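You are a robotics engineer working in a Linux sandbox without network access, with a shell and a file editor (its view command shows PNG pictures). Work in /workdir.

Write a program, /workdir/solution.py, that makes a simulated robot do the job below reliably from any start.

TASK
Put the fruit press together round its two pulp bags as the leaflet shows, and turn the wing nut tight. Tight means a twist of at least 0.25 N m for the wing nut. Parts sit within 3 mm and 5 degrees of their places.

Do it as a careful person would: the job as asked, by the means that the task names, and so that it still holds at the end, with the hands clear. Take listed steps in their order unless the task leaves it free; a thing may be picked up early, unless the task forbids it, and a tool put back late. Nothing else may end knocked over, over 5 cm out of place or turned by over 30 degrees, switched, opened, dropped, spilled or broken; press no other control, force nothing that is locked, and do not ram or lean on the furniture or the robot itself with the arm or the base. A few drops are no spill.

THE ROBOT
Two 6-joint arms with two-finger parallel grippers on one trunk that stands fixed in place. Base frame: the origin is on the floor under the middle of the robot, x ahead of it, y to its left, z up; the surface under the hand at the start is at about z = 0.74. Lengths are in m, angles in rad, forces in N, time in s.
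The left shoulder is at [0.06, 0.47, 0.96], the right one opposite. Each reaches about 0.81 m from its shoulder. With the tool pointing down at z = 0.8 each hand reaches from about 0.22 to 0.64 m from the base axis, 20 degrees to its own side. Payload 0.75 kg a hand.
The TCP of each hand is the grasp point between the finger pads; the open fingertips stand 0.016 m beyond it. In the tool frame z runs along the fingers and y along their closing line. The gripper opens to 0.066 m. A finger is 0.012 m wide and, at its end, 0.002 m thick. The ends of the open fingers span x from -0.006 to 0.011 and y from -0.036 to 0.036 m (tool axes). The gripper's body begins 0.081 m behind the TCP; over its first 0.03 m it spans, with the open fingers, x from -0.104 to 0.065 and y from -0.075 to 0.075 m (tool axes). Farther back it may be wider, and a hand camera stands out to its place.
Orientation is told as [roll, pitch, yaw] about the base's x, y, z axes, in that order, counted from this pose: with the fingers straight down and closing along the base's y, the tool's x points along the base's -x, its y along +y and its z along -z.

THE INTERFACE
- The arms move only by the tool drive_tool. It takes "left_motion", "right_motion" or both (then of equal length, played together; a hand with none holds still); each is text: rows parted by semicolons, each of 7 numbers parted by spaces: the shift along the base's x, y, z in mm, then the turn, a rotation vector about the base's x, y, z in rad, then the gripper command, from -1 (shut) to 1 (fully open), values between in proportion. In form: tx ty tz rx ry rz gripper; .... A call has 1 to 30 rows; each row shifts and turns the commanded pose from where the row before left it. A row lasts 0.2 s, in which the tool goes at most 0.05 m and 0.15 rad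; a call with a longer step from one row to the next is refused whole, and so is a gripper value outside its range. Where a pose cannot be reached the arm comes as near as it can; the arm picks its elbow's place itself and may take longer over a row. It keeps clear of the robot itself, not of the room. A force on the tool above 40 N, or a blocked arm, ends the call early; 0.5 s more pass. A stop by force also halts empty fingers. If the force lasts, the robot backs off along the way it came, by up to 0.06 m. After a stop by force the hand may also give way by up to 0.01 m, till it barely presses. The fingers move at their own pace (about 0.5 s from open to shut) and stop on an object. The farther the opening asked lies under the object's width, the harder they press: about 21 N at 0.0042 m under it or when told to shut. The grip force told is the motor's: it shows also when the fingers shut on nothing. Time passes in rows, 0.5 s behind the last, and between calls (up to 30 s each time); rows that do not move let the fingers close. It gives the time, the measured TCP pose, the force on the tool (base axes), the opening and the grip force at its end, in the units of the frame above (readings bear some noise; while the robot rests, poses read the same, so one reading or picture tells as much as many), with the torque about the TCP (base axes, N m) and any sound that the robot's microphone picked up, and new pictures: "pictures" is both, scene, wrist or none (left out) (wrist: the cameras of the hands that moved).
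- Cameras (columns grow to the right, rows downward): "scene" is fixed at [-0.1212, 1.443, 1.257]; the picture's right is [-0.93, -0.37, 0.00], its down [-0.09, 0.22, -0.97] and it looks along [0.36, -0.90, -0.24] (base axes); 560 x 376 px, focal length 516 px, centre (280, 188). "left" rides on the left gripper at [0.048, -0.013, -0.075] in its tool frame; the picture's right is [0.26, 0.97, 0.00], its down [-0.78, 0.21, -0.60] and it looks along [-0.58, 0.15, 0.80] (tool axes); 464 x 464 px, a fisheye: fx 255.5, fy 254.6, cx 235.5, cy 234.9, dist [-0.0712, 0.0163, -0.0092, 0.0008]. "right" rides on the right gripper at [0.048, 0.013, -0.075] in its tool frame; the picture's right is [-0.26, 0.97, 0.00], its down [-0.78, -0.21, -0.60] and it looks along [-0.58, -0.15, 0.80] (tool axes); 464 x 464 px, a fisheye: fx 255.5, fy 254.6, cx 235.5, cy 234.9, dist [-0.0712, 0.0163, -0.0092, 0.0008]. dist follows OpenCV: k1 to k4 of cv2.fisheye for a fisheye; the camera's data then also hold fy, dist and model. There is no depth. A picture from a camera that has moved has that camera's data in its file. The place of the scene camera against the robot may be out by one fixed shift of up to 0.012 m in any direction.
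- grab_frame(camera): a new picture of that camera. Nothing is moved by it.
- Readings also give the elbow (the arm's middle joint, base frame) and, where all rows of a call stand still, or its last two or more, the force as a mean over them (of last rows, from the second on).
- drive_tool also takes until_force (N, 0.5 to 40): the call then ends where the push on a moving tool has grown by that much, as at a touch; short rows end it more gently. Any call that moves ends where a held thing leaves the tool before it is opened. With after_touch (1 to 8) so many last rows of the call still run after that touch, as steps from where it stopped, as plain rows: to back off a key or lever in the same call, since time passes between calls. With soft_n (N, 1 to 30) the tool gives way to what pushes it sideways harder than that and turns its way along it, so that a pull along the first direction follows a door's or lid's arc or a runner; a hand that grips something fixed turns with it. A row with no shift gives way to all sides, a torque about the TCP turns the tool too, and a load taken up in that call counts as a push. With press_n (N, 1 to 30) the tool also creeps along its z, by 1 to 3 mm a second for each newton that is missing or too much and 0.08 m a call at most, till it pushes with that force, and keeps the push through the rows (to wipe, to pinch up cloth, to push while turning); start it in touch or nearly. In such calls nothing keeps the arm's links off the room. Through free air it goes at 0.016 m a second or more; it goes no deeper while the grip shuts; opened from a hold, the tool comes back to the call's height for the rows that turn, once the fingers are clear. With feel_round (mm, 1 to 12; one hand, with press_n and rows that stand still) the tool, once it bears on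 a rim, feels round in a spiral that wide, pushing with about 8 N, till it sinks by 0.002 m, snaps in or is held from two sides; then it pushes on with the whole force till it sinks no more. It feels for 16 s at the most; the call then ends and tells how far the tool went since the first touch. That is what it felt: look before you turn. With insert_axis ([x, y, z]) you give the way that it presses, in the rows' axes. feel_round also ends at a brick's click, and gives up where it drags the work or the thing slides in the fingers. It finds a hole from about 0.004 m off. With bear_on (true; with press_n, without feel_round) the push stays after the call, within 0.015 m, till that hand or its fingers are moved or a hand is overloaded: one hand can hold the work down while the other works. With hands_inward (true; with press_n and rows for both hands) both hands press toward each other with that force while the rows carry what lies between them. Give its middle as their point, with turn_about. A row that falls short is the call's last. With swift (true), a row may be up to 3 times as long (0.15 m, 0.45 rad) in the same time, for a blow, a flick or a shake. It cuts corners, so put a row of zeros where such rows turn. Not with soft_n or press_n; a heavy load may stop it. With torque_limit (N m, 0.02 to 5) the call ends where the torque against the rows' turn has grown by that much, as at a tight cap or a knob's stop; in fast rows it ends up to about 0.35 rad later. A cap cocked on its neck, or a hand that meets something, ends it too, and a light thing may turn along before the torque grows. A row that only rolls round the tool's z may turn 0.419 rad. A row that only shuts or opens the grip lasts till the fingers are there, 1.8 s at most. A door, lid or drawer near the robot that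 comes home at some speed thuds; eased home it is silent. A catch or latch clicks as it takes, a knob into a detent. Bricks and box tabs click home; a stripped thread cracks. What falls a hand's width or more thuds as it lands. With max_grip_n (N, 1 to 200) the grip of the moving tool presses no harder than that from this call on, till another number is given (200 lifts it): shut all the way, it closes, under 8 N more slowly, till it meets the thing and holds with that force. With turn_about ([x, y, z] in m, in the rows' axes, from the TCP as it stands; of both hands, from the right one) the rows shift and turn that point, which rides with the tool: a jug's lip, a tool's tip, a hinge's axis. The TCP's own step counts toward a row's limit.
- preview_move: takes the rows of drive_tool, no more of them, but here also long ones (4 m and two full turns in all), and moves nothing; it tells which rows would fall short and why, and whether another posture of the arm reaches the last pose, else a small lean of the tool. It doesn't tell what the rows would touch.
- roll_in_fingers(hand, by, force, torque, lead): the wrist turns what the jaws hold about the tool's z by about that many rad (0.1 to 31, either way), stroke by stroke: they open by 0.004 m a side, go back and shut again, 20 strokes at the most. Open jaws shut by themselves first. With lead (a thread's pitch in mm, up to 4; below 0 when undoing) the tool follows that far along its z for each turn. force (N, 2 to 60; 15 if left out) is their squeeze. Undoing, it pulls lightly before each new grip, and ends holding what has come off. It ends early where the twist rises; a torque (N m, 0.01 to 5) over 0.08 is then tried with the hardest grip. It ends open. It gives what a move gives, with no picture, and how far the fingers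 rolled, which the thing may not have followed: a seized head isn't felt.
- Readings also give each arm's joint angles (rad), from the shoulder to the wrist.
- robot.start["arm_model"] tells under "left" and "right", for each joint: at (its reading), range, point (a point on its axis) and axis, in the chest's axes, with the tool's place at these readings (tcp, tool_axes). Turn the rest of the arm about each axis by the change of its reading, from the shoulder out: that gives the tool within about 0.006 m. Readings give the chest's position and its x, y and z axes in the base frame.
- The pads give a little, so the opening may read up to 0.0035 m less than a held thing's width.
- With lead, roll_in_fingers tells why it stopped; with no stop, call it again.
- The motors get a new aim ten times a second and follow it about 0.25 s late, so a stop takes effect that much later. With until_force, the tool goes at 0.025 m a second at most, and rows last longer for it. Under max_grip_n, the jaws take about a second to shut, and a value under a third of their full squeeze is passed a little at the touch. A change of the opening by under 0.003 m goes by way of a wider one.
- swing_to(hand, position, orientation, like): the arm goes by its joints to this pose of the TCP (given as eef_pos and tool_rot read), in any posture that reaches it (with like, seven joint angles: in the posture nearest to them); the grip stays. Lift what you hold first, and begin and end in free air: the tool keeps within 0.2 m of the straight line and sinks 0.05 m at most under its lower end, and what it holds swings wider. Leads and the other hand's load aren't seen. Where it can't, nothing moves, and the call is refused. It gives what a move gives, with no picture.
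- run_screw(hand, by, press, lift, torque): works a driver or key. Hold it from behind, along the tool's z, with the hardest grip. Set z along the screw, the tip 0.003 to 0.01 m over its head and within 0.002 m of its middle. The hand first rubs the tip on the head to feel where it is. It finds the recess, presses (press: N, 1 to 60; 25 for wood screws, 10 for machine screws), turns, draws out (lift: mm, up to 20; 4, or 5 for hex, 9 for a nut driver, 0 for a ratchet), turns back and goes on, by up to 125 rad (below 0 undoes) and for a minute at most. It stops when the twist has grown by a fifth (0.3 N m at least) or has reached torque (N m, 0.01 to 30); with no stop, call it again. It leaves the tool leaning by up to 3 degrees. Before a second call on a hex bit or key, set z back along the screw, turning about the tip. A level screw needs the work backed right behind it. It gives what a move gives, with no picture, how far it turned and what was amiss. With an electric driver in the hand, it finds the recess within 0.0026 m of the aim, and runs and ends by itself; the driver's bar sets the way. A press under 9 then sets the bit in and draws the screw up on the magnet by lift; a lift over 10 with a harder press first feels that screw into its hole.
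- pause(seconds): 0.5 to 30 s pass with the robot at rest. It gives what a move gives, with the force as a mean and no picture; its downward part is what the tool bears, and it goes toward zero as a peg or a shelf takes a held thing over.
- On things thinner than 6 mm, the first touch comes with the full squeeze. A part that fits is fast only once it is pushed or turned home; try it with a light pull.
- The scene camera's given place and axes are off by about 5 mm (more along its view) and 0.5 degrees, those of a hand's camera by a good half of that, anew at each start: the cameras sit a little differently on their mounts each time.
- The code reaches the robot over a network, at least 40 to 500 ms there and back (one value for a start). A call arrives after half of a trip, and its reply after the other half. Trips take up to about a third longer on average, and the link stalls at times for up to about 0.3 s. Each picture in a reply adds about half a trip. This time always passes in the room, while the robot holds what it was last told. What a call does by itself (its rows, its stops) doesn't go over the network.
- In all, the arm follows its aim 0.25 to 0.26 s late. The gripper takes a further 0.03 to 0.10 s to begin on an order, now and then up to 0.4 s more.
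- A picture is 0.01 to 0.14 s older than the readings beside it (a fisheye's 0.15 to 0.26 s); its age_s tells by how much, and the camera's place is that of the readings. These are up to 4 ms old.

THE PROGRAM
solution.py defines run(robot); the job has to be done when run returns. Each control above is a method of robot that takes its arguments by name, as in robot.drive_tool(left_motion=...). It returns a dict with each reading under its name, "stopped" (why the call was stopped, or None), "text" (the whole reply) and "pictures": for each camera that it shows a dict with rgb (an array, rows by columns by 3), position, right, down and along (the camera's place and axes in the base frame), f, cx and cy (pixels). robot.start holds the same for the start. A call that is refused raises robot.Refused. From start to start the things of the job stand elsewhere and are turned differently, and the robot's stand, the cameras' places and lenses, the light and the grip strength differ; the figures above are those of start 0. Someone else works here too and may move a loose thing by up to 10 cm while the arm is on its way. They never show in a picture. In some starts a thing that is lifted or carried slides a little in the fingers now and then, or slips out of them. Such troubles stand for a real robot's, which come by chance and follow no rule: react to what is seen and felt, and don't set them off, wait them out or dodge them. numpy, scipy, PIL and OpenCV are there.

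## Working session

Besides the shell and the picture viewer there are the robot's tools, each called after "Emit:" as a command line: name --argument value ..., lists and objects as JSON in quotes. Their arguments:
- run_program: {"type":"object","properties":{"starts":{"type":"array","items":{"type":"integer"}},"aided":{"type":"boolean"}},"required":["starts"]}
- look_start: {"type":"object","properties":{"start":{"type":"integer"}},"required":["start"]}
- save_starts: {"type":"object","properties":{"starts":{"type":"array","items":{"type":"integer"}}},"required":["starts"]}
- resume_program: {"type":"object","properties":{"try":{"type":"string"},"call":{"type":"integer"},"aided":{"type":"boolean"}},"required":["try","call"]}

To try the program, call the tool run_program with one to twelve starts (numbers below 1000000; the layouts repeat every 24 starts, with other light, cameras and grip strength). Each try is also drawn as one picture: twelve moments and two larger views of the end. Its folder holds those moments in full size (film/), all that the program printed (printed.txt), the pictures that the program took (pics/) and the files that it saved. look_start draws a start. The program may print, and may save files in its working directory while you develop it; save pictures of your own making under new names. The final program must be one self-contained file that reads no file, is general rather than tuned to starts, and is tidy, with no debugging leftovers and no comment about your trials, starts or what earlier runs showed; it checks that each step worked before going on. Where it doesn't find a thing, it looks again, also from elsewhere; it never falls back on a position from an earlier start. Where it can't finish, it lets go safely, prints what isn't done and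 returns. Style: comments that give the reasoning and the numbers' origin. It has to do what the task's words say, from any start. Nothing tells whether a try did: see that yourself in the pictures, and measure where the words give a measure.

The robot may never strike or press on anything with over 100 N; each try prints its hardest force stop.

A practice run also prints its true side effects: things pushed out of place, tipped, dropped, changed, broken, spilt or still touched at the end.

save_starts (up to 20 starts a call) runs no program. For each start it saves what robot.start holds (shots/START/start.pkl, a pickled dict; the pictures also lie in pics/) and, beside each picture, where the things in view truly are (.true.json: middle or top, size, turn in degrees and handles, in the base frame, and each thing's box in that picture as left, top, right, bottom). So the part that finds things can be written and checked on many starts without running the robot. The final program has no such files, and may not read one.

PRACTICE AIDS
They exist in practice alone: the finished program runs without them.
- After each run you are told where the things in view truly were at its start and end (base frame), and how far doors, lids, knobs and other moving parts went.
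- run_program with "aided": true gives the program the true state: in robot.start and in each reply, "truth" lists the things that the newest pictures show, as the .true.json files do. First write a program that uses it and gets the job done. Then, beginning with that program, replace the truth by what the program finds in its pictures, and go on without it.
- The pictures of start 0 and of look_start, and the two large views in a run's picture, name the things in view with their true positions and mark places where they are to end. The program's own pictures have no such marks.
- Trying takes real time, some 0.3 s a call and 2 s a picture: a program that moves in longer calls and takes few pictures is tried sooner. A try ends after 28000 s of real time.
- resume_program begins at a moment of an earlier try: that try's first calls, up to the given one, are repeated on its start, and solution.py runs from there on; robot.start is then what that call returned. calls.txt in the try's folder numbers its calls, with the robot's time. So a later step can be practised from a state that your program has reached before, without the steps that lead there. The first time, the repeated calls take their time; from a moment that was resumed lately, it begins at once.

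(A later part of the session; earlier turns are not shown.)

```bash
cd /workdir && wc -l src/*.py dev/*.py && cat src/00_head.py src/10_geometry.py src/20_arm.py
```

```text
    34 src/00_head.py
   112 src/10_geometry.py
   210 src/20_arm.py
    47 src/25_hand.py
    36 src/27_colours.py
   306 src/30_shapes.py
   215 src/40_vision.py
   149 src/50_room.py
   214 src/55_finding.py
   256 src/60_eyes.py
   216 src/70_hands.py
   203 src/80_job.py
    27 dev/acc.py
   134 dev/base.py
     5 dev/build.py
    25 dev/cal1.py
    38 dev/cal2.py
     9 dev/cal3.py
    26 dev/cal4.py
    18 dev/cal5.py
    11 dev/crop.py
    45 dev/dry.py
    84 dev/e1.py
    10 dev/ed.py
    17 dev/fake.py
     7 dev/fg.py
    18 dev/fr.py
    10 dev/fr2.py
    73 dev/kin.py
    34 dev/lab.py
   122 dev/lib.py
     9 dev/lv.py
    33 dev/m_pan.py
    40 dev/m_parts.py
    19 dev/map.py
    14 dev/mont.py
    12 dev/montage.py
    11 dev/pv.py
    66 dev/rec.py
     7 dev/shots.py
    14 dev/t.py
    10 dev/t0.py
    14 dev/t2.py
    29 dev/t3.py
    15 dev/t4.py
    25 dev/t5.py
    10 dev/t6.py
    11 dev/tr.py
    15 dev/x1.py
    29 dev/x2.py
     5 dev/x3.py
    29 dev/x4.py
    28 dev/x5.py
  3156 total
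"""Puts the fruit press together as its leaflet shows and turns the wing nut tight."""
import contextlib
import copy
import functools
import itertools
import math
from typing import NamedTuple

import cv2
import numpy as np
from numpy.linalg import norm
from scipy import ndimage
from scipy.linalg import block_diag
from scipy.optimize import linear_sum_assignment
from scipy.sparse.csgraph import dijkstra
from scipy.spatial.transform import Rotation


class Trouble(Exception):
    """A step did not work out; whoever catches this looks again and tries anew."""


class NoWay(Trouble):
    """The arms cannot do what was planned; nothing has been moved for it."""


class Lost(Trouble):
    """A thing is not where it was thought to be; it will be looked for round its last pose."""

    def __init__(self, thing, how="is not where it was"):
        super().__init__("the %s %s" % (thing.shape.name, how))
        thing.lost = True


# ---------------------------------------------------------------- geometry
# Poses are 4 x 4 matrices. Most helpers also take whole stacks of them.
DEG = np.pi / 180
UP = np.array([0.0, 0.0, 1.0])
RANDOM = np.random.default_rng(0)


def rot(w):
    return Rotation.from_rotvec(w).as_matrix()


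def rotvec(R):
    return Rotation.from_matrix(R).as_rotvec()


def about(axis, angle):
    angle = np.asarray(angle, float)
    i, j = (axis + 1) % 3, (axis + 2) % 3
    R = np.zeros(angle.shape + (3, 3))
    R[..., axis, axis] = 1
    R[..., i, i] = R[..., j, j] = np.cos(angle)
    R[..., j, i] = np.sin(angle)
    R[..., i, j] = -R[..., j, i]
    return R


def rx(angle):
    return about(0, angle)


def ry(angle):
    return about(1, angle)


def rz(angle):
    return about(2, angle)


def pose(p=(0, 0, 0), R=np.eye(3)):
    p = np.asarray(p, float)
    T = np.zeros(np.broadcast_shapes(p.shape[:-1], R.shape[:-2]) + (4, 4))
    T[..., :3, :3], T[..., :3, 3], T[..., 3, 3] = R, p, 1
    return T


def inv(T):
    R = T[..., :3, :3].swapaxes(-1, -2)
    return pose(-(R @ T[..., :3, 3:])[..., 0], R)


def apply(T, points):
    """Points (n x 3, or a single one) carried by each of the poses T."""
    points = np.asarray(points, float)
    if points.ndim == 1:
        return T[..., :3, :3] @ points + T[..., :3, 3]
    return points @ T[..., :3, :3].swapaxes(-1, -2) + T[..., None, :3, 3]


def shifted(T, d):
    return pose(T[..., :3, 3] + d, T[..., :3, :3])


def nudged(T, x):
    """T shifted by x[:3] and turned by x[3:] about its own origin, both in the outer axes."""
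    return pose(T[..., :3, 3] + x[..., :3], rot(x[..., 3:]) @ T[..., :3, :3])


def gap(A, B):
    """The nudge that takes B to A."""
    turn = A[..., :3, :3] @ B[..., :3, :3].swapaxes(-1, -2)
    return np.concatenate([A[..., :3, 3] - B[..., :3, 3], rotvec(turn)], -1)


def unit(v):
    v = np.asarray(v, float)
    return v / (norm(v, axis=-1, keepdims=True) + 1e-12)


def wrap(angle, period=2 * np.pi):
    return (angle + period / 2) % period - period / 2


def heading(angle):
    return rz(angle)[..., 0]


def yaw_of(T):
    return np.arctan2(T[..., 1, 0] - T[..., 0, 1], T[..., 0, 0] + T[..., 1, 1])


def tilt_of(T):
    return np.arccos(np.clip(T[..., 2, 2], -1, 1))


def grid(*axes):
    """Every combination of the given values, one a row."""
    return np.stack(np.meshgrid(*axes, indexing="ij"), -1).reshape(-1, len(axes))


def spread(*sigmas):
    return np.diag(np.square(np.hstack(sigmas)))


def carried(doubt, frame, point):
    """The doubt (covariance) of a nudge about a frame's origin and along its axes, told about the
    point and along the outer axes."""
    R = frame[:3, :3]
    J = block_diag(R, R)
    J[:3, 3:] = np.cross(R.T, point - frame[:3, 3]).T
    return J @ doubt @ J.T


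# ---------------------------------------------------------------- arms
# Link lengths and joint ranges as robot.start["arm_model"] tells them. The joints are waist,
# shoulder, elbow, forearm roll, wrist pitch and hand roll. The ranges are cut short of a
# stretched elbow and a straight wrist, where drive_tool cannot follow.
UPPER_ARM, ELBOW_OFFSET, FOREARM, HAND = 0.3, 0.05955, 0.3, 0.1998
LOWEST = np.array([-1.9, -1.2, 0.42, -2.2, 0.25, -2.9])
HIGHEST = np.array([1.9, 1.17, 2.75, 2.2, 2.1, 2.9])
DOWN = np.diag([-1.0, 1.0, -1.0])  # the tool's axes at roll = pitch = yaw = 0
FLANGE = ry(np.pi / 2)  # the tool's axes in those of the last link
FULL_OPENING = 0.066


class Arm:
    """One arm. Its methods take true joint angles: the readings plus the calibrated offsets."""

    def __init__(self, robot, side):
        self.robot, self.side = robot, side
        self.sign = 1 if side == "left" else -1
        self.shoulder = np.array([0.06, 0.47 * self.sign, 0.96])
        self.offset = np.zeros(6)
        self.take(robot.start)
        self.aim = self.plan = None  # the commanded joint angles, and where the last move was meant to end
        self.lose_aim()
        self.grip = FULL_OPENING
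        picture = robot.start["pictures"][side]
        axes = np.array([picture["right"], picture["down"], picture["along"]]).T
        self.mount = inv(self.fk(self.read)) @ pose(picture["position"], rot(rotvec(axes)))  # the fisheye's
        self.mount_doubt = None
        self.table_tint = None  # how the table looks in that camera
        self.parked = False
        self.load = None  # the thing that the hand holds, and its pose in the tool's axes
        self.load_width = 0.0

    def links(self, q):
        """The tool's pose, a point on each joint's axis, and the axes."""
        q = np.moveaxis(q, -1, 0)
        waist = rz(q[0])
        upper = waist @ ry(q[1])
        fore = upper @ ry(q[2] - np.pi / 2)
        rolled = fore @ rx(q[3])
        hand = rolled @ ry(q[4]) @ rx(q[5])
        elbow = self.shoulder + upper @ [ELBOW_OFFSET, 0, UPPER_ARM]
        wrist = elbow + FOREARM * fore[..., 0]
        base = self.shoulder + 0 * elbow
        axes = [waist[..., 2], waist[..., 1], waist[..., 1], fore[..., 0], rolled[..., 1], hand[..., 0]]
        return (pose(wrist + HAND * hand[..., 0], hand @ FLANGE),
                np.stack([base, base, elbow, wrist, wrist, wrist], -2), np.stack(axes, -2))

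    def fk(self, q):
        return self.links(q)[0]

    def ik(self, T):
        """Joint angles with the elbow up; NaN where the pose is out of reach."""
        x, y, z = np.moveaxis(T[..., :3, 3] - HAND * T[..., :3, 2] - self.shoulder, -1, 0)
        upper, kink = math.hypot(UPPER_ARM, ELBOW_OFFSET), math.atan2(ELBOW_OFFSET, UPPER_ARM)
        far = np.sqrt(x * x + y * y + z * z)
        with np.errstate(invalid="ignore"):
            rise = np.arccos((upper ** 2 + far ** 2 - FOREARM ** 2) / (2 * upper * far))
            elbow = np.arccos((far ** 2 - upper ** 2 - FOREARM ** 2) / (2 * upper * FOREARM)) + kink
        waist, shoulder = np.arctan2(y, x), np.arctan2(np.hypot(x, y), z) - rise - kink
        M = (rz(waist) @ ry(shoulder + elbow - np.pi / 2)).swapaxes(-1, -2) @ T[..., :3, :3] @ FLANGE.T
        return np.stack([waist, shoulder, elbow, np.arctan2(M[..., 1, 0], -M[..., 2, 0]),
                         np.arccos(np.clip(M[..., 0, 0], -1, 1)),
                         np.arctan2(M[..., 0, 1], M[..., 0, 2])], -1)

    @staticmethod
    def slack(q):
        """How far the nearest joint is from the end of its range; below 0 if out of reach."""
        return np.nan_to_num(np.minimum(q - LOWEST, HIGHEST - q).min(-1), nan=-1.0)

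    @property
    def q(self):
        return self.read + self.offset

    @property
    def tool(self):
        return self.fk(self.q)

    def take(self, reply):
        """Notes a reply's readings. The pose is read more finely than the joint angles are."""
        turn = Rotation.from_euler("xyz", reply[self.side + "_tool_rot"]).as_matrix()
        self.read = self.ik(pose(reply[self.side + "_eef_pos"], turn @ DOWN))
        self.opening = reply[self.side + "_opening"]
        self.reply = reply

    def friction(self, q):
        """A joint rests within sag +- play of its aim and moves only at the edge of that band.
        Both grow with the arm's reach at the shoulder (measured as reading minus command)."""
        reach = norm((self.fk(q)[:3, 3] - self.shoulder)[:2])
        return (np.array([0, 0.003 + 0.036 * reach, 0.009, 0, 0.002, 0]),
                np.array([0.0035, 0.006 + 0.011 * reach, 0.0075, 0.001, 0.002, 0.001]))

    def sync(self):
        """Rows only add to the command, so swing_to sets it to a known pose, in free air."""
        aim = np.clip(self.read - self.friction(self.read)[0], LOWEST - 0.1, HIGHEST + 0.03)
        T = self.fk(aim)
        self.take(self.robot.swing_to(
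            hand=self.side, position=T[:3, 3].tolist(), like=list(self.reply[self.side + "_joint angles"]),
            orientation=Rotation.from_matrix(T[:3, :3] @ DOWN).as_euler("xyz").tolist()))
        self.aim, self.aim_is_guess, self.plan = aim, False, self.q

    def drive(self, aims, pace=1.0, rest=0, **options):
        """Takes the command through the aims, straight in the joints; pace 1 is the top speed."""
        steps = []
        for aim in aims:
            for count in itertools.count(1):
                T = self.fk(np.linspace(self.aim, aim, count + 1))
                rows = gap(T[1:], T[:-1])
                if (norm(rows[:, :3], axis=1).max() < 0.048 * pace
                        and norm(rows[:, 3:], axis=1).max() < 0.145 * pace
                        and np.abs(aim - self.aim).max() < 0.2 * count):
                    break
            steps.append(rows)
            self.aim = aim
        steps = np.vstack(steps + [np.zeros((rest, 6))]) * [1000, 1000, 1000, 1, 1, 1]
        jaws = 2 * self.grip / FULL_OPENING - 1
        rows = [" ".join("%.6f" % v for v in (*step, jaws)) for step in steps]
        for first in range(0, len(rows), 30):
            motion = {self.side + "_motion": ";".join(rows[first:first + 30])}
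            self.take(self.robot.drive_tool(**motion, **options))
            stopped = self.reply["stopped"] or "out of reach" in self.reply["text"] and "out of reach"
            if stopped:
                self.lose_aim()
                note("stopped", stopped, self.opening)  #dev
            if self.load and self.opening < 0.6 * self.load_width:
                (thing, held), self.load = self.load, None
                thing.T = self.tool @ held
                raise Lost(thing, "slipped out of the fingers")
            if stopped and {"feel_round", "torque_limit"} & set(options):
                return  # such calls are meant to end like that
            if stopped:
                raise Trouble("the %s arm stopped (%s)" % (self.side, stopped))

    def move(self, path, pace=1.0, rest=0, **options):
        """Follows the joint angles in path; each joint that has to move is led by its play."""
        aims = []
        for q in path:
            sag, play = self.friction(q)
            step = q - self.plan
            aims.append(q - self.offset - sag + np.sign(step) * (np.abs(step) > 0.001) * play)
            self.plan = q
        self.drive(aims, pace, rest, **options)

    def slide(self, shift, pace=0.4, rest=1):
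        """Shifts the tool along a line, as far as the arm reaches."""
        shares = np.linspace(0, 1, 2 + int(norm(shift) / 0.015))[1:]
        path = self.ik(shifted(self.fk(self.plan), np.outer(shares, shift)))
        self.move(path[np.cumprod(self.slack(path) > -0.05) > 0], pace, rest)

    def sink(self, height, goal):
        """Lowers the tool till height() reads the goal; tells whether it got there. Friction may leave
        it some millimetres short, but then it follows a further push, which it does not if it is blocked."""
        self.slide((goal - height()) * UP, 0.25)
        for _ in range(3):
            before = height()
            if before < goal + 0.0025:
                break
            self.slide(-min(before - goal, 0.004) * UP, 0.25)
            note("push", (before - goal) * 1e3, (height() - goal) * 1e3, self.reply[self.side + "_force"])  #dev
            if height() > before - 0.0012:
                break
        return height() < goal + 0.003

    def relax(self):
        """Takes the strain off the joints, which friction then holds where they are."""
        self.plan = self.q
        self.drive([self.read - self.friction(self.read)[0]], rest=1)

    def feel(self, force=4):
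        """Lets the robot feel for the way in below, and follow it down till the load sinks no more."""
        self.drive([], rest=1, press_n=force, feel_round=5, insert_axis=[0, 0, -1])
        self.lose_aim()

    def lose_aim(self):
        self.aim, self.aim_is_guess, self.plan = self.read - self.friction(self.read)[0], True, self.q

    def miss(self, goal, point):
        """How far a point that rides with the tool, and the tool's axes, are from their goal."""
        return gap(goal @ pose(point), self.tool @ pose(point))

    def settle(self, goal, point, tolerance=0.0012):
        """Trims the tool onto the goal by its readings. The wrist does most of it, having the least
        play. Each trim leaves some of the miss, because every move ends about 0.8 mm off by chance."""
        for gain in (0.85, 0.6, 0.5, 0.5):
            miss = self.miss(goal, point)
            note("miss", miss * 1e3)  #dev
            if norm(miss[:2]) < tolerance and abs(miss[2]) < 0.0025 and norm(miss[3:]) < 0.02:
                break
            tool, centres, axes = self.links(self.q)
            J = np.hstack([np.cross(axes, apply(tool, point) - centres), axes]).T
            freedom = spread(0.002, 0.003, 0.003, 0.008, 0.008, 0.008)
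            leeway = spread(0.0003, 0.0003, 0.0005, 0.01, 0.01, 0.004)
            self.move([self.plan + gain * freedom @ J.T @ np.linalg.solve(J @ freedom @ J.T + leeway, miss)], rest=1)

    def approach(self, goal, point, tolerance=0.0012):
        """A short, straight move through free air, which ends trimmed."""
        start = self.fk(self.plan)
        way = gap(goal, self.tool)
        count = 1 + int(max(norm(way[:3]) / 0.015, norm(way[3:]) / 0.1))
        path = self.ik(nudged(start, np.outer(np.arange(1, count + 1) / count, way)))
        if np.isnan(path).any():
            raise NoWay("the %s arm cannot reach that far" % self.side)
        self.move(path, 0.4, rest=1)
        self.settle(goal, point, tolerance)

    def set_grip(self, opening, **options):
        self.grip = min(opening, FULL_OPENING)
        self.drive([], rest=1, **options)
```

```bash
cd /workdir && cat src/25_hand.py src/27_colours.py src/30_shapes.py
```

```text
# ---------------------------------------------------------------- the hand
# Cuts through a finger, measured in pictures (m, tool axes): z, the finger's extent along x, and
# its inner and outer face along y, counted from the inside of its tip.
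FINGER = np.array([[0.016, -0.002, 0.009, 0.000, 0.003],
                   [0.000, -0.007, 0.012, 0.001, 0.009],
                   [-0.036, -0.022, 0.021, 0.004, 0.025],
                   [-0.048, -0.027, 0.031, 0.005, 0.027],
                   [-0.081, -0.023, 0.025, 0.005, 0.031]])
PAD = np.array([0.003, 0, 0.008])  # the middle of where the fingers bear on what they hold


def finger_cut(z):
    return [np.interp(-z, -FINGER[:, 0], column) for column in FINGER.T[1:]]


def hand_balls():
    """Balls that fill the shut hand: their middles, how these move with the opening, their radii."""
    balls = []
    for z in (0.0143, 0.009, 0.002, -0.007, -0.018, -0.032, -0.048, -0.066):
        back, front, inner, outer = finger_cut(z)
        radius = (outer - inner) / 2
        balls += [(x, side * (inner + radius), z, side / 2, radius)
                  for x in np.linspace(back + 0.8 * radius, front - 0.8 * radius, 3) for side in (1, -1)]
    balls += [(x, y, -0.093, 0, 0.018) for x in (-0.015, 0.015) for y in np.linspace(-0.064, 0.064, 7)]  # the rail
    for y in (-0.011, 0.011):  # the fisheye, and the second camera on its bracket
        balls += [(0.049, y, -0.086, 0, 0.02), (-0.095, y, -0.118, 0, 0.026), (-0.058, y, -0.128, 0, 0.024)]
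    balls = np.array(balls + [(0, 0, z, 0, 0.045) for z in (-0.13, -0.17)])
    return balls[:, :3], np.outer(balls[:, 3], [0, 1, 0]), balls[:, 4]


BALLS, BALL_TRAVEL, BALL_RADII = hand_balls()


def arm_balls(arm, q, opening):
    """Balls that fill the hand and the forearm, for each of the postures q."""
    tool, centres, _ = arm.links(q)
    hand = apply(tool, BALLS + np.multiply.outer(opening, BALL_TRAVEL))
    forearm = np.linspace(centres[..., 3, :], centres[..., 2, :], 6, axis=-2)
    return np.concatenate([hand, forearm], -2), np.r_[BALL_RADII, [0.05] * 6]


def leaning(bearing, lean, roll=0.0):
    """The tool's axes with the fingers leaning from straight down toward the bearing.
    Unrolled, they close level, and the fisheye is on their lower side if the lean is positive."""
    return rz(bearing) @ ry(-np.asarray(lean)) @ DOWN @ rz(roll)


# ---------------------------------------------------------------- colours
# A colour is told as log(red / green), log(green / blue) and log(red), less the same for the table
# in that camera, which takes out the light and the camera's cast. Each material lies along a line
# from lit to shaded. The ends, and the scatter round the line, were measured in pictures.
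UNSEEN, UNKNOWN, GLARE, PINE, WALNUT, OAK, CHERRY, RED, PINK, BRASS, WHITE = range(11)
COLOURS = ((PINE, (-0.04, -0.01, 0.05), (0.04, 0.04, -0.4), 0.025),  # the table
           (WALNUT, (0.11, 0.02, -0.3), (0.17, 0.10, -0.8), 0.028),  # the boards
           (OAK, (0.16, 0.21, -0.1), (0.33, 0.38, -0.9), 0.04),  # the staves
           (CHERRY, (0.14, -0.11, -0.25), (0.36, 0.12, -1.1), 0.028),  # the plate
           (RED, (0.24, -0.20, -0.3), (0.70, -0.19, -0.7), 0.03),  # the pan and the nut, glossy
           (RED, (0.60, -0.08, -0.9), (1.50, -0.20, -1.4), 0.09),
           (PINK, (0.31, -0.29, -0.25), (0.56, -0.30, -1.2), 0.035),  # the bags
           (PINK, (0.45, -0.24, -0.9), (0.50, -0.14, -1.3), 0.04),
           (BRASS, (-0.08, 0.25, 0.1), (0.20, 0.90, -0.4), 0.08),  # the washer
           (WHITE, (-0.14, -0.23, 0.0), (-0.02, -0.09, -0.6), 0.03))  # steel and paper


def tints(rgb):
    red, green, blue = np.moveaxis(np.log(rgb + np.float32(6)), -1, 0)
    return np.stack([red - green, green - blue, red], -1)


def materials(tint):
    """The likeliest material for each tint."""
    best, labels = np.full(tint.shape[:-1], np.inf), np.full(tint.shape[:-1], UNKNOWN, np.uint8)
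    for label, lit, shaded, scatter in COLOURS:
        scale = np.float32([scatter, scatter, 0.22])
        off, line = (tint - np.float32(lit)) / scale, np.float32(np.subtract(shaded, lit)) / scale
        off -= np.clip(off @ line / (line @ line), 0, 1)[..., None] * line
        far = np.einsum("...i,...i", off, off)
        cost = np.where(far < 14, far + 4 * math.log(scatter), np.inf)
        labels[cost < best] = label
        best = np.minimum(best, cost)
    return labels


# ---------------------------------------------------------------- the parts' shapes
class Solids:
    """A union of solids, each the overlap of a box and a tube round that box's z axis."""

    def __init__(self, items=()):
        self.items = list(items)  # (pose, low corner, high corner, inner radius, outer radius)
        if self.items:
            frames, self.low, self.high, self.inner, self.outer = (np.array(v, float) for v in zip(*self.items))
            self.into = inv(frames)

    def __add__(self, other):
        return Solids(self.items + other.items)

    def at(self, T):
        return Solids((T @ frame, *rest) for frame, *rest in self.items)

    def distance(self, points):
        """From each point to the nearest solid; below 0 inside."""
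        local = apply(self.into, points)
        radius = np.hypot(local[..., 0], local[..., 1])
        x, y, z = np.moveaxis(np.maximum(self.low[:, None] - local, local - self.high[:, None]), -1, 0)
        bore = np.where(self.inner > 0, self.inner, -1)[:, None]
        flat = np.maximum(self.corner(x, y), np.maximum(radius - self.outer[:, None], bore - radius))
        return self.corner(flat, z).min(0)

    @staticmethod
    def corner(a, b):
        return np.where((a > 0) & (b > 0), np.hypot(a, b), np.maximum(a, b))

    def corners(self, margin):
        """For each solid, 24 points whose convex hull takes it in with the margin."""
        reach = np.minimum(self.outer + margin, 1)[:, None, None] * heading(np.arange(12) * np.pi / 6 + 0.2)
        points = np.concatenate([reach - UP, reach + UP], 1).clip(self.low[:, None] - margin, self.high[:, None] + margin)
        return apply(inv(self.into), points)

    def hide(self, eye, points, skin=0.0003):
        """Which points are hidden from the eye; those within skin of a surface lie on it."""
        if not self.items:
            return np.zeros(len(points), bool)
        start = apply(self.into, eye)[:, None]
        ray = apply(self.into, points) - start + 1e-12
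        a, b = (self.low[:, None] + skin - start) / ray, (self.high[:, None] - skin - start) / ray
        enter, leave = np.minimum(a, b).max(-1).clip(0, None), np.maximum(a, b).min(-1).clip(None, 1)
        start, ray = start[..., :2], ray[..., :2]
        nearest = np.clip(-(start * ray).sum(-1) / (ray * ray).sum(-1), enter, leave)
        near, first, last = (norm(start + t[..., None] * ray, axis=-1) for t in (nearest, enter, leave))
        return ((enter < leave) & (near < self.outer[:, None] - skin)
                & (np.maximum(first, last) > self.inner[:, None] + skin)).any(0)


def block(low, high, frame=np.eye(4)):
    return Solids([(frame, low, high, -1, 9)])


def tube(inner, outer, bottom, top, low=(-9, -9)):
    return Solids([(np.eye(4), (*low, bottom), (9, 9, top), inner or -1, outer)])


class Grip(NamedTuple):
    T: np.ndarray  # the tool's pose in the part's axes
    width: float
    opening: float
    cost: float


class Shape:
    """What a kind of part looks like, what room it takes, and how it can be held."""

    def __init__(self, name, material=UNKNOWN, turns=1, reversible_about=None):
        """It looks the same turns times in one turn about z, and upside down about the given height."""
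        self.name, self.material = name, material
        self.plain = material in (OAK, PINK, CHERRY)  # whether it shows its colour all over, unlike metal
        self.alike = pose(R=rz(2 * np.pi * np.arange(turns) / turns))
        if reversible_about:
            self.alike = np.vstack([self.alike, self.alike @ pose(2 * reversible_about * UP, rx(np.pi))])
        self.nearly_alike = [np.eye(4)]  # turns that are told apart by small features only
        self.edges = np.zeros((0, 3, 3))  # a point, the edge's direction, the way to its brighter side
        self.barrels = []  # round sides, whose outline depends on the eye: radius and heights
        self.solids = Solids()
        self.grips = []

    def add(self, points, along, brighter=(0, 0, 0)):
        self.edges = np.concatenate([self.edges, np.stack(np.broadcast_arrays(points, along, brighter), 1)])

    def line(self, a, b, count, frame=np.eye(4), brighter=(0, 0, 0)):
        a, b = apply(frame, [a, b])
        self.add(a + np.outer(np.arange(count) + 0.5, b - a) / count, unit(b - a), frame[:3, :3] @ brighter)

    def arc(self, radius, z, count, half=np.pi, brighter=0):
        out = heading(half * ((2 * np.arange(count) + 1) / count - 1))
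        self.add(radius * out + z * UP, np.cross(UP, out), brighter * out)

    def barrel(self, radius, bottom, top, count):
        self.barrels += [(radius, bottom + (top - bottom) * (i + 0.5) / count) for i in range(count)]

    def ring(self, inner, outer, bottom, top, count, sides):
        self.solids += tube(inner, outer, bottom, top)
        self.arc(outer, bottom, count)
        self.arc(outer, top, count)
        self.barrel(outer, bottom, top, sides)

    def box(self, low, high, counts, frame=np.eye(4)):
        self.solids += block(low, high, frame)
        for corner in itertools.product(*zip(low, high)):
            for axis in range(3):
                if corner[axis] == low[axis]:
                    self.line(corner, np.where(np.arange(3) == axis, high, corner), counts[axis], frame)

    def pinch(self, point, turn, width, leans, cost=0.0, gap=0.006):
        """Adds grips that close along y, turned about z, and open by gap a side. The pads lie at
        the point or, where the fingertips would have no room, a little short of it."""
        for lean, short in itertools.product(np.radians(leans), (0, 0.003, 0.006)):
            R = leaning(turn, lean)
            # With the fisheye on top, the fingers hide what hangs from them.
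            price = cost + 100 * short + 0.8 * (lean - 0.15) ** 2 + max(0, -lean)
            self.grips.append(Grip(pose(point - R @ (PAD + short * UP), R), width,
                                   min(width + 2 * gap, FULL_OPENING), price))

    def done(self, bulk=None, coloured=(0, 1)):
        """bulk is a simpler body to keep clear of; coloured, the heights between which the part shows
        its material. Grips that run into the part itself are dropped."""
        self.bulk = bulk or self.solids
        points = self.edges[:, 0]
        self.middle = (points.min(0) + points.max(0)) / 2
        self.reach = norm(points - self.middle, axis=1).max()
        self.skin = points[::1 + len(points) // 80]
        # Points just inside the edges show the part's colour from wherever it is seen.
        inner = RANDOM.choice(points, 4000) + RANDOM.normal(0, 0.002, (4000, 3))
        inner = inner[(coloured[0] < inner[:, 2]) & (inner[:, 2] < coloured[1])]
        depth = -self.solids.distance(inner)
        self.body = inner[depth > 0.4 * depth.max()][:48]
        # Points deep inside it still do so if it lies a pixel or two off.
        inner = RANDOM.uniform(inner.min(0), inner.max(0), (20000, 3))
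        depth = -self.solids.distance(inner)
        self.core = inner[depth > min(0.7 * depth.max(), 0.005)][:64]
        outer = RANDOM.choice(self.body, 1000) + RANDOM.normal(0, 0.02, (1000, 3))
        self.halo = outer[(self.solids.distance(outer) > 0.012) & (outer[:, 2] > 0)][:16]
        self.grips = [grip for grip in self.grips if min(
            self.solids.distance(apply(grip.T, BALLS + grip.opening * BALL_TRAVEL)) - BALL_RADII) > 0.0003]
        return self

    def with_part(self, part, height):
        """The same shape with a round part on its axis."""
        both = copy.copy(self)
        both.edges = np.concatenate([self.edges, part.edges + np.outer([height, 0, 0], UP)])
        both.barrels = self.barrels + [(radius, z + height) for radius, z in part.barrels]
        both.solids = self.solids + part.solids.at(pose(height * UP))
        return both

    def outline(self, eye):
        """The edges as seen from the eye (in the shape's own axes), hidden ones too."""
        if not self.barrels:
            return self.edges
        radius, z = np.tile(np.array(self.barrels).T, 2)
        aside = np.arccos(np.minimum(1, radius / norm(eye[:2]))) * np.repeat([1, -1], len(self.barrels))
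        points = radius[:, None] * heading(math.atan2(eye[1], eye[0]) + aside) + np.outer(z, UP)
        points = points[self.solids.distance(points) < 0.001]  # a bag has only half of its barrel
        return np.concatenate([self.edges, np.stack(np.broadcast_arrays(points, UP, 0 * UP), 1)])


# The sizes (m) were measured in close pictures. Each part's origin is in the middle of its base.
FLOOR, SOCKET_TOP, RIM_TOP, SPINDLE_TOP = 0.0428, 0.0643, 0.0607, 0.2  # the pan, above the table
PAN_RADIUS, SOCKET_RADIUS = 0.105, 0.0633
FEET = 0.083 * heading(np.radians([60, 180, 300]))  # each is 0.026 across
SPOUT = np.array([[x, 0, 0.044] for x in (0.114, 0.119, 0.124, 0.128)])


def pan_shape():
    """x points at the spout."""
    s = Shape("pan", RED)
    s.solids = tube(0, 0.105, 0.0396, FLOOR) + tube(0.1015, 0.105, FLOOR, RIM_TOP) + tube(0, 0.007, 0, 0.199)
    s.arc(0.105, RIM_TOP, 96)
    s.arc(0.1015, RIM_TOP, 96, brighter=1)
    s.arc(0.1056, 0.0396, 96)
    s.arc(0.0991, FLOOR, 96, brighter=-1)
    s.arc(0.007, FLOOR, 12)
    s.arc(0.0058, SPINDLE_TOP, 24)
    s.barrel(0.007, FLOOR, 0.196, 30)
    for k in range(8):
        frame = pose(R=rz(k * np.pi / 4))
        for near, far, side in ((0.0552, 0.0586, -1), (0.0682, 0.0714, 1)):
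            s.solids += block((near, -0.0238, FLOOR), (far, 0.0238, SOCKET_TOP), frame)
            s.solids += block((0.0552, side * 0.0221 - 0.0017, FLOOR), (0.0714, side * 0.0221 + 0.0017, SOCKET_TOP),
                              frame)
            s.line((0.0586, side * 0.0205, SOCKET_TOP), (0.0682, side * 0.0205, SOCKET_TOP), 3, frame, (0, side, 0))
            s.line((0.0586, side * 0.0238, SOCKET_TOP), (0.0714, side * 0.0238, SOCKET_TOP), 3, frame, (0, -side, 0))
            s.line((0.0714, side * 0.0238, FLOOR), (0.0714, side * 0.0238, SOCKET_TOP), 5, frame)
        # The walls' tops catch the light, and their feet lie in shadow.
        for x, half, z, brighter in ((0.0552, 0.0238, SOCKET_TOP, 1), (0.0586, 0.0205, SOCKET_TOP, -1),
                                     (0.0682, 0.0205, SOCKET_TOP, 1), (0.0714, 0.0238, SOCKET_TOP, -1),
                                     (0.0552, 0.0238, FLOOR, -1), (0.0714, 0.0238, FLOOR, 1)):
            s.line((x, -half, z), (x, half, z), 8, frame, (brighter, 0, 0))
    return s.done(tube(0, 0.105, 0, FLOOR) + tube(0.1015, 0.105, 0, RIM_TOP) + tube(0.0552, 0.0755, 0, SOCKET_TOP)
                  + tube(0, 0.007, 0, SPINDLE_TOP) + block((0.1, -0.008, 0), (0.137, 0.008, 0.045)), (0, RIM_TOP))


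def screen_shape():
    s = Shape("drain screen", WHITE, 24)
    s.ring(0.008, 0.0524, 0, 0.003, 48, 0)
    s.ring(0.008, 0.011, 0.003, 0.022, 16, 4)
    s.arc(0.008, 0.022, 16, brighter=1)
    s.pinch((0, 0, 0.014), 0, 0.022, (0, 20, 30, 36, 42, 48, -50, -56), gap=0.005)
    return s.done()


def bag_shape():
    """Half a ring; x points from the flat face to the round one."""
    s = Shape("pulp bag", PINK, reversible_about=0.04)
    flat, inner, outer, bottom, top = 0.0025, 0.0138, 0.0505, 0.002, 0.078  # its edges are rounded
    s.solids = tube(inner, outer, bottom, top, low=(flat, -9))
    s.barrel(outer, bottom, top, 14)
    for z in (bottom, top):
        s.arc(outer, z, 32, half=math.acos(flat / outer))
        s.arc(inner, z, 8, half=math.acos(flat / inner))
    for side in (1, -1):
        s.line((flat, side * outer, bottom), (flat, side * outer, top), 12)
        for z in (bottom, top):
            s.line((flat, side * inner, z), (flat, side * outer, z), 7)
        # Beside the notch the fingers clear the spindle. A finger that reaches right into the notch
        # wedges there, so the slanting grips rest on its corner.
        s.pinch((0.0265, -side * 0.021, 0.07), side * np.pi / 2, 0.047, (-35, -20, 0, 20, 30, 40, 50), gap=0.007)
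        for turn in (np.pi / 2, -np.pi / 2):
            s.pinch(0.0315 * heading(side * 62 * DEG) + 0.07 * UP, side * 62 * DEG + turn, 0.041, (0, 20, 35, 50),
                    cost=1.5, gap=0.005)
    # A bag in the press has play, and gives way to a fingertip between it and its neighbour.
    return s.done(tube(inner, outer, bottom, top, low=(flat + 0.0045, -9)))


def stave_shape():
    """x runs through its thickness."""
    s = Shape("stave", OAK, 2, reversible_about=0.055)
    s.box((-0.0044, -0.0198, 0), (0.0044, 0.0198, 0.11), (8, 10, 12))
    for lean in (0, 12, 24, 36, 48, 58):
        s.pinch((0, -0.01 * math.sin(lean * DEG), 0.098), np.pi / 2, 0.009, [lean], gap=0.005)
    s.pinch((0, 0, 0.099), 0, 0.04, (0, 15, 30, 45, 58, 70), cost=0.6, gap=0.004)
    return s.done()


def hoop_shape():
    """An eight-sided skirt, flared at its foot, under a flange; the two lugs stand on the y axis."""
    s = Shape("basket hoop", WHITE, 2)
    s.nearly_alike = pose(R=rz(np.arange(4) * np.pi / 4))
    half, bulk = math.tan(np.pi / 8), tube(0.057, 0.078, 0, 0.021)
    for k in range(8):
        frame = pose(R=rz(k * np.pi / 4))
        s.solids += block((0.0685, -0.071 * half, 0), (0.071, 0.071 * half, 0.021), frame)
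        s.solids += block((0.0573, -0.071 * half, 0.018), (0.071, 0.071 * half, 0.021), frame)
        for x, z in ((0.0724, 0), (0.071, 0.021), (0.0573, 0.021)):
            s.line((x, -x * half, z), (x, x * half, z), 8, frame)
    for side in (1, -1):
        lug = (0.0624, -0.0128, 0.021), (0.0674, 0.0128, 0.0403)
        s.box(*lug, (1, 6, 5), pose(R=rz(side * np.pi / 2)))
        bulk += block(*lug, pose(R=rz(side * np.pi / 2)))
        s.pinch((0, side * 0.065, 0.032), 0, 0.006, (0, 12, 24, 36, 45))
    return s.done(bulk, (0.018, 0.021))  # skirt and lugs mirror what is round them


def plate_shape():
    s = Shape("pressing plate", CHERRY, 24)
    s.ring(0.0075, 0.0544, 0, 0.0135, 56, 2)
    s.ring(0.0075, 0.0197, 0.0135, 0.049, 28, 6)
    s.arc(0.0075, 0.049, 20, brighter=1)
    s.pinch((0, 0, 0.036), 0, 0.04, (0, 12, 24, 36, 45))
    return s.done()


def washer_shape():
    s = Shape("thrust washer", BRASS, 24, reversible_about=0.003)
    s.ring(0.0078, 0.0212, 0.0005, 0.0055, 36, 1)
    s.arc(0.0078, 0.0055, 16)
    for lean in (0, 12, 24, 36, 45):  # the lowest corner of the fingertips ends 0.5 mm over its base
        ahead, down = math.sin(lean * DEG), math.cos(lean * DEG)
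        s.pinch((-0.004 * ahead, 0, 0.0005 + 0.008 * down + 0.0055 * ahead), 0, 0.042, [lean], cost=lean / 60)
    return s.done()


def nut_shape():
    """The wings lie along x."""
    s = Shape("wing nut", RED, 2)
    s.ring(0.0075, 0.016, 0, 0.026, 28, 5)
    s.arc(0.0075, 0.026, 16)
    wing = (0.0155, 0.006), (0.04, 0.0135), (0.0445, 0.03), (0.041, 0.036), (0.028, 0.0355), (0.0155, 0.0256)
    for turn in (0, np.pi):
        s.solids += block((0.016, -0.004, 0.0015), (0.045, 0.004, 0.022), pose(R=rz(turn) @ ry(-17 * DEG)))
        for y, (a, b, count) in itertools.product((0.004, -0.004), zip(wing, wing[1:], (6, 5, 2, 3, 4))):
            s.line((a[0], y, a[1]), (b[0], y, b[1]), count, pose(R=rz(turn)))
    s.pinch((-PAD[0], 0, 0.014), 0, 0.032, [0])  # with the hub on the axis that the hand rolls about
    s.pinch((0, 0, 0.014), 0, 0.032, (15, 30, 42))
    return s.done()


def fingers_shape():
    """The outline of the open fingers as their own fisheye sees it, in the tool's axes."""
    s = Shape("fingers")
    for side in (1, -1):
        s.line((-0.0014, side * 0.0331, 0.015), (-0.0171, side * 0.0374, -0.029), 20, brighter=(0, -side, 0))
        s.line((0.0086, side * 0.0365, 0.015), (0.0169, side * 0.0527, -0.025), 20, brighter=(1, 0, 0))
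        s.line((-0.001, side * 0.0331, 0.0157), (0.007, side * 0.0331, 0.0157), 8, brighter=(0, 0, 1))
    return s


PAN, SCREEN, BAG, STAVE = pan_shape(), screen_shape(), bag_shape(), stave_shape()
HOOP, PLATE, WASHER, NUT = hoop_shape(), plate_shape(), washer_shape(), nut_shape()
FINGERS = fingers_shape()
```

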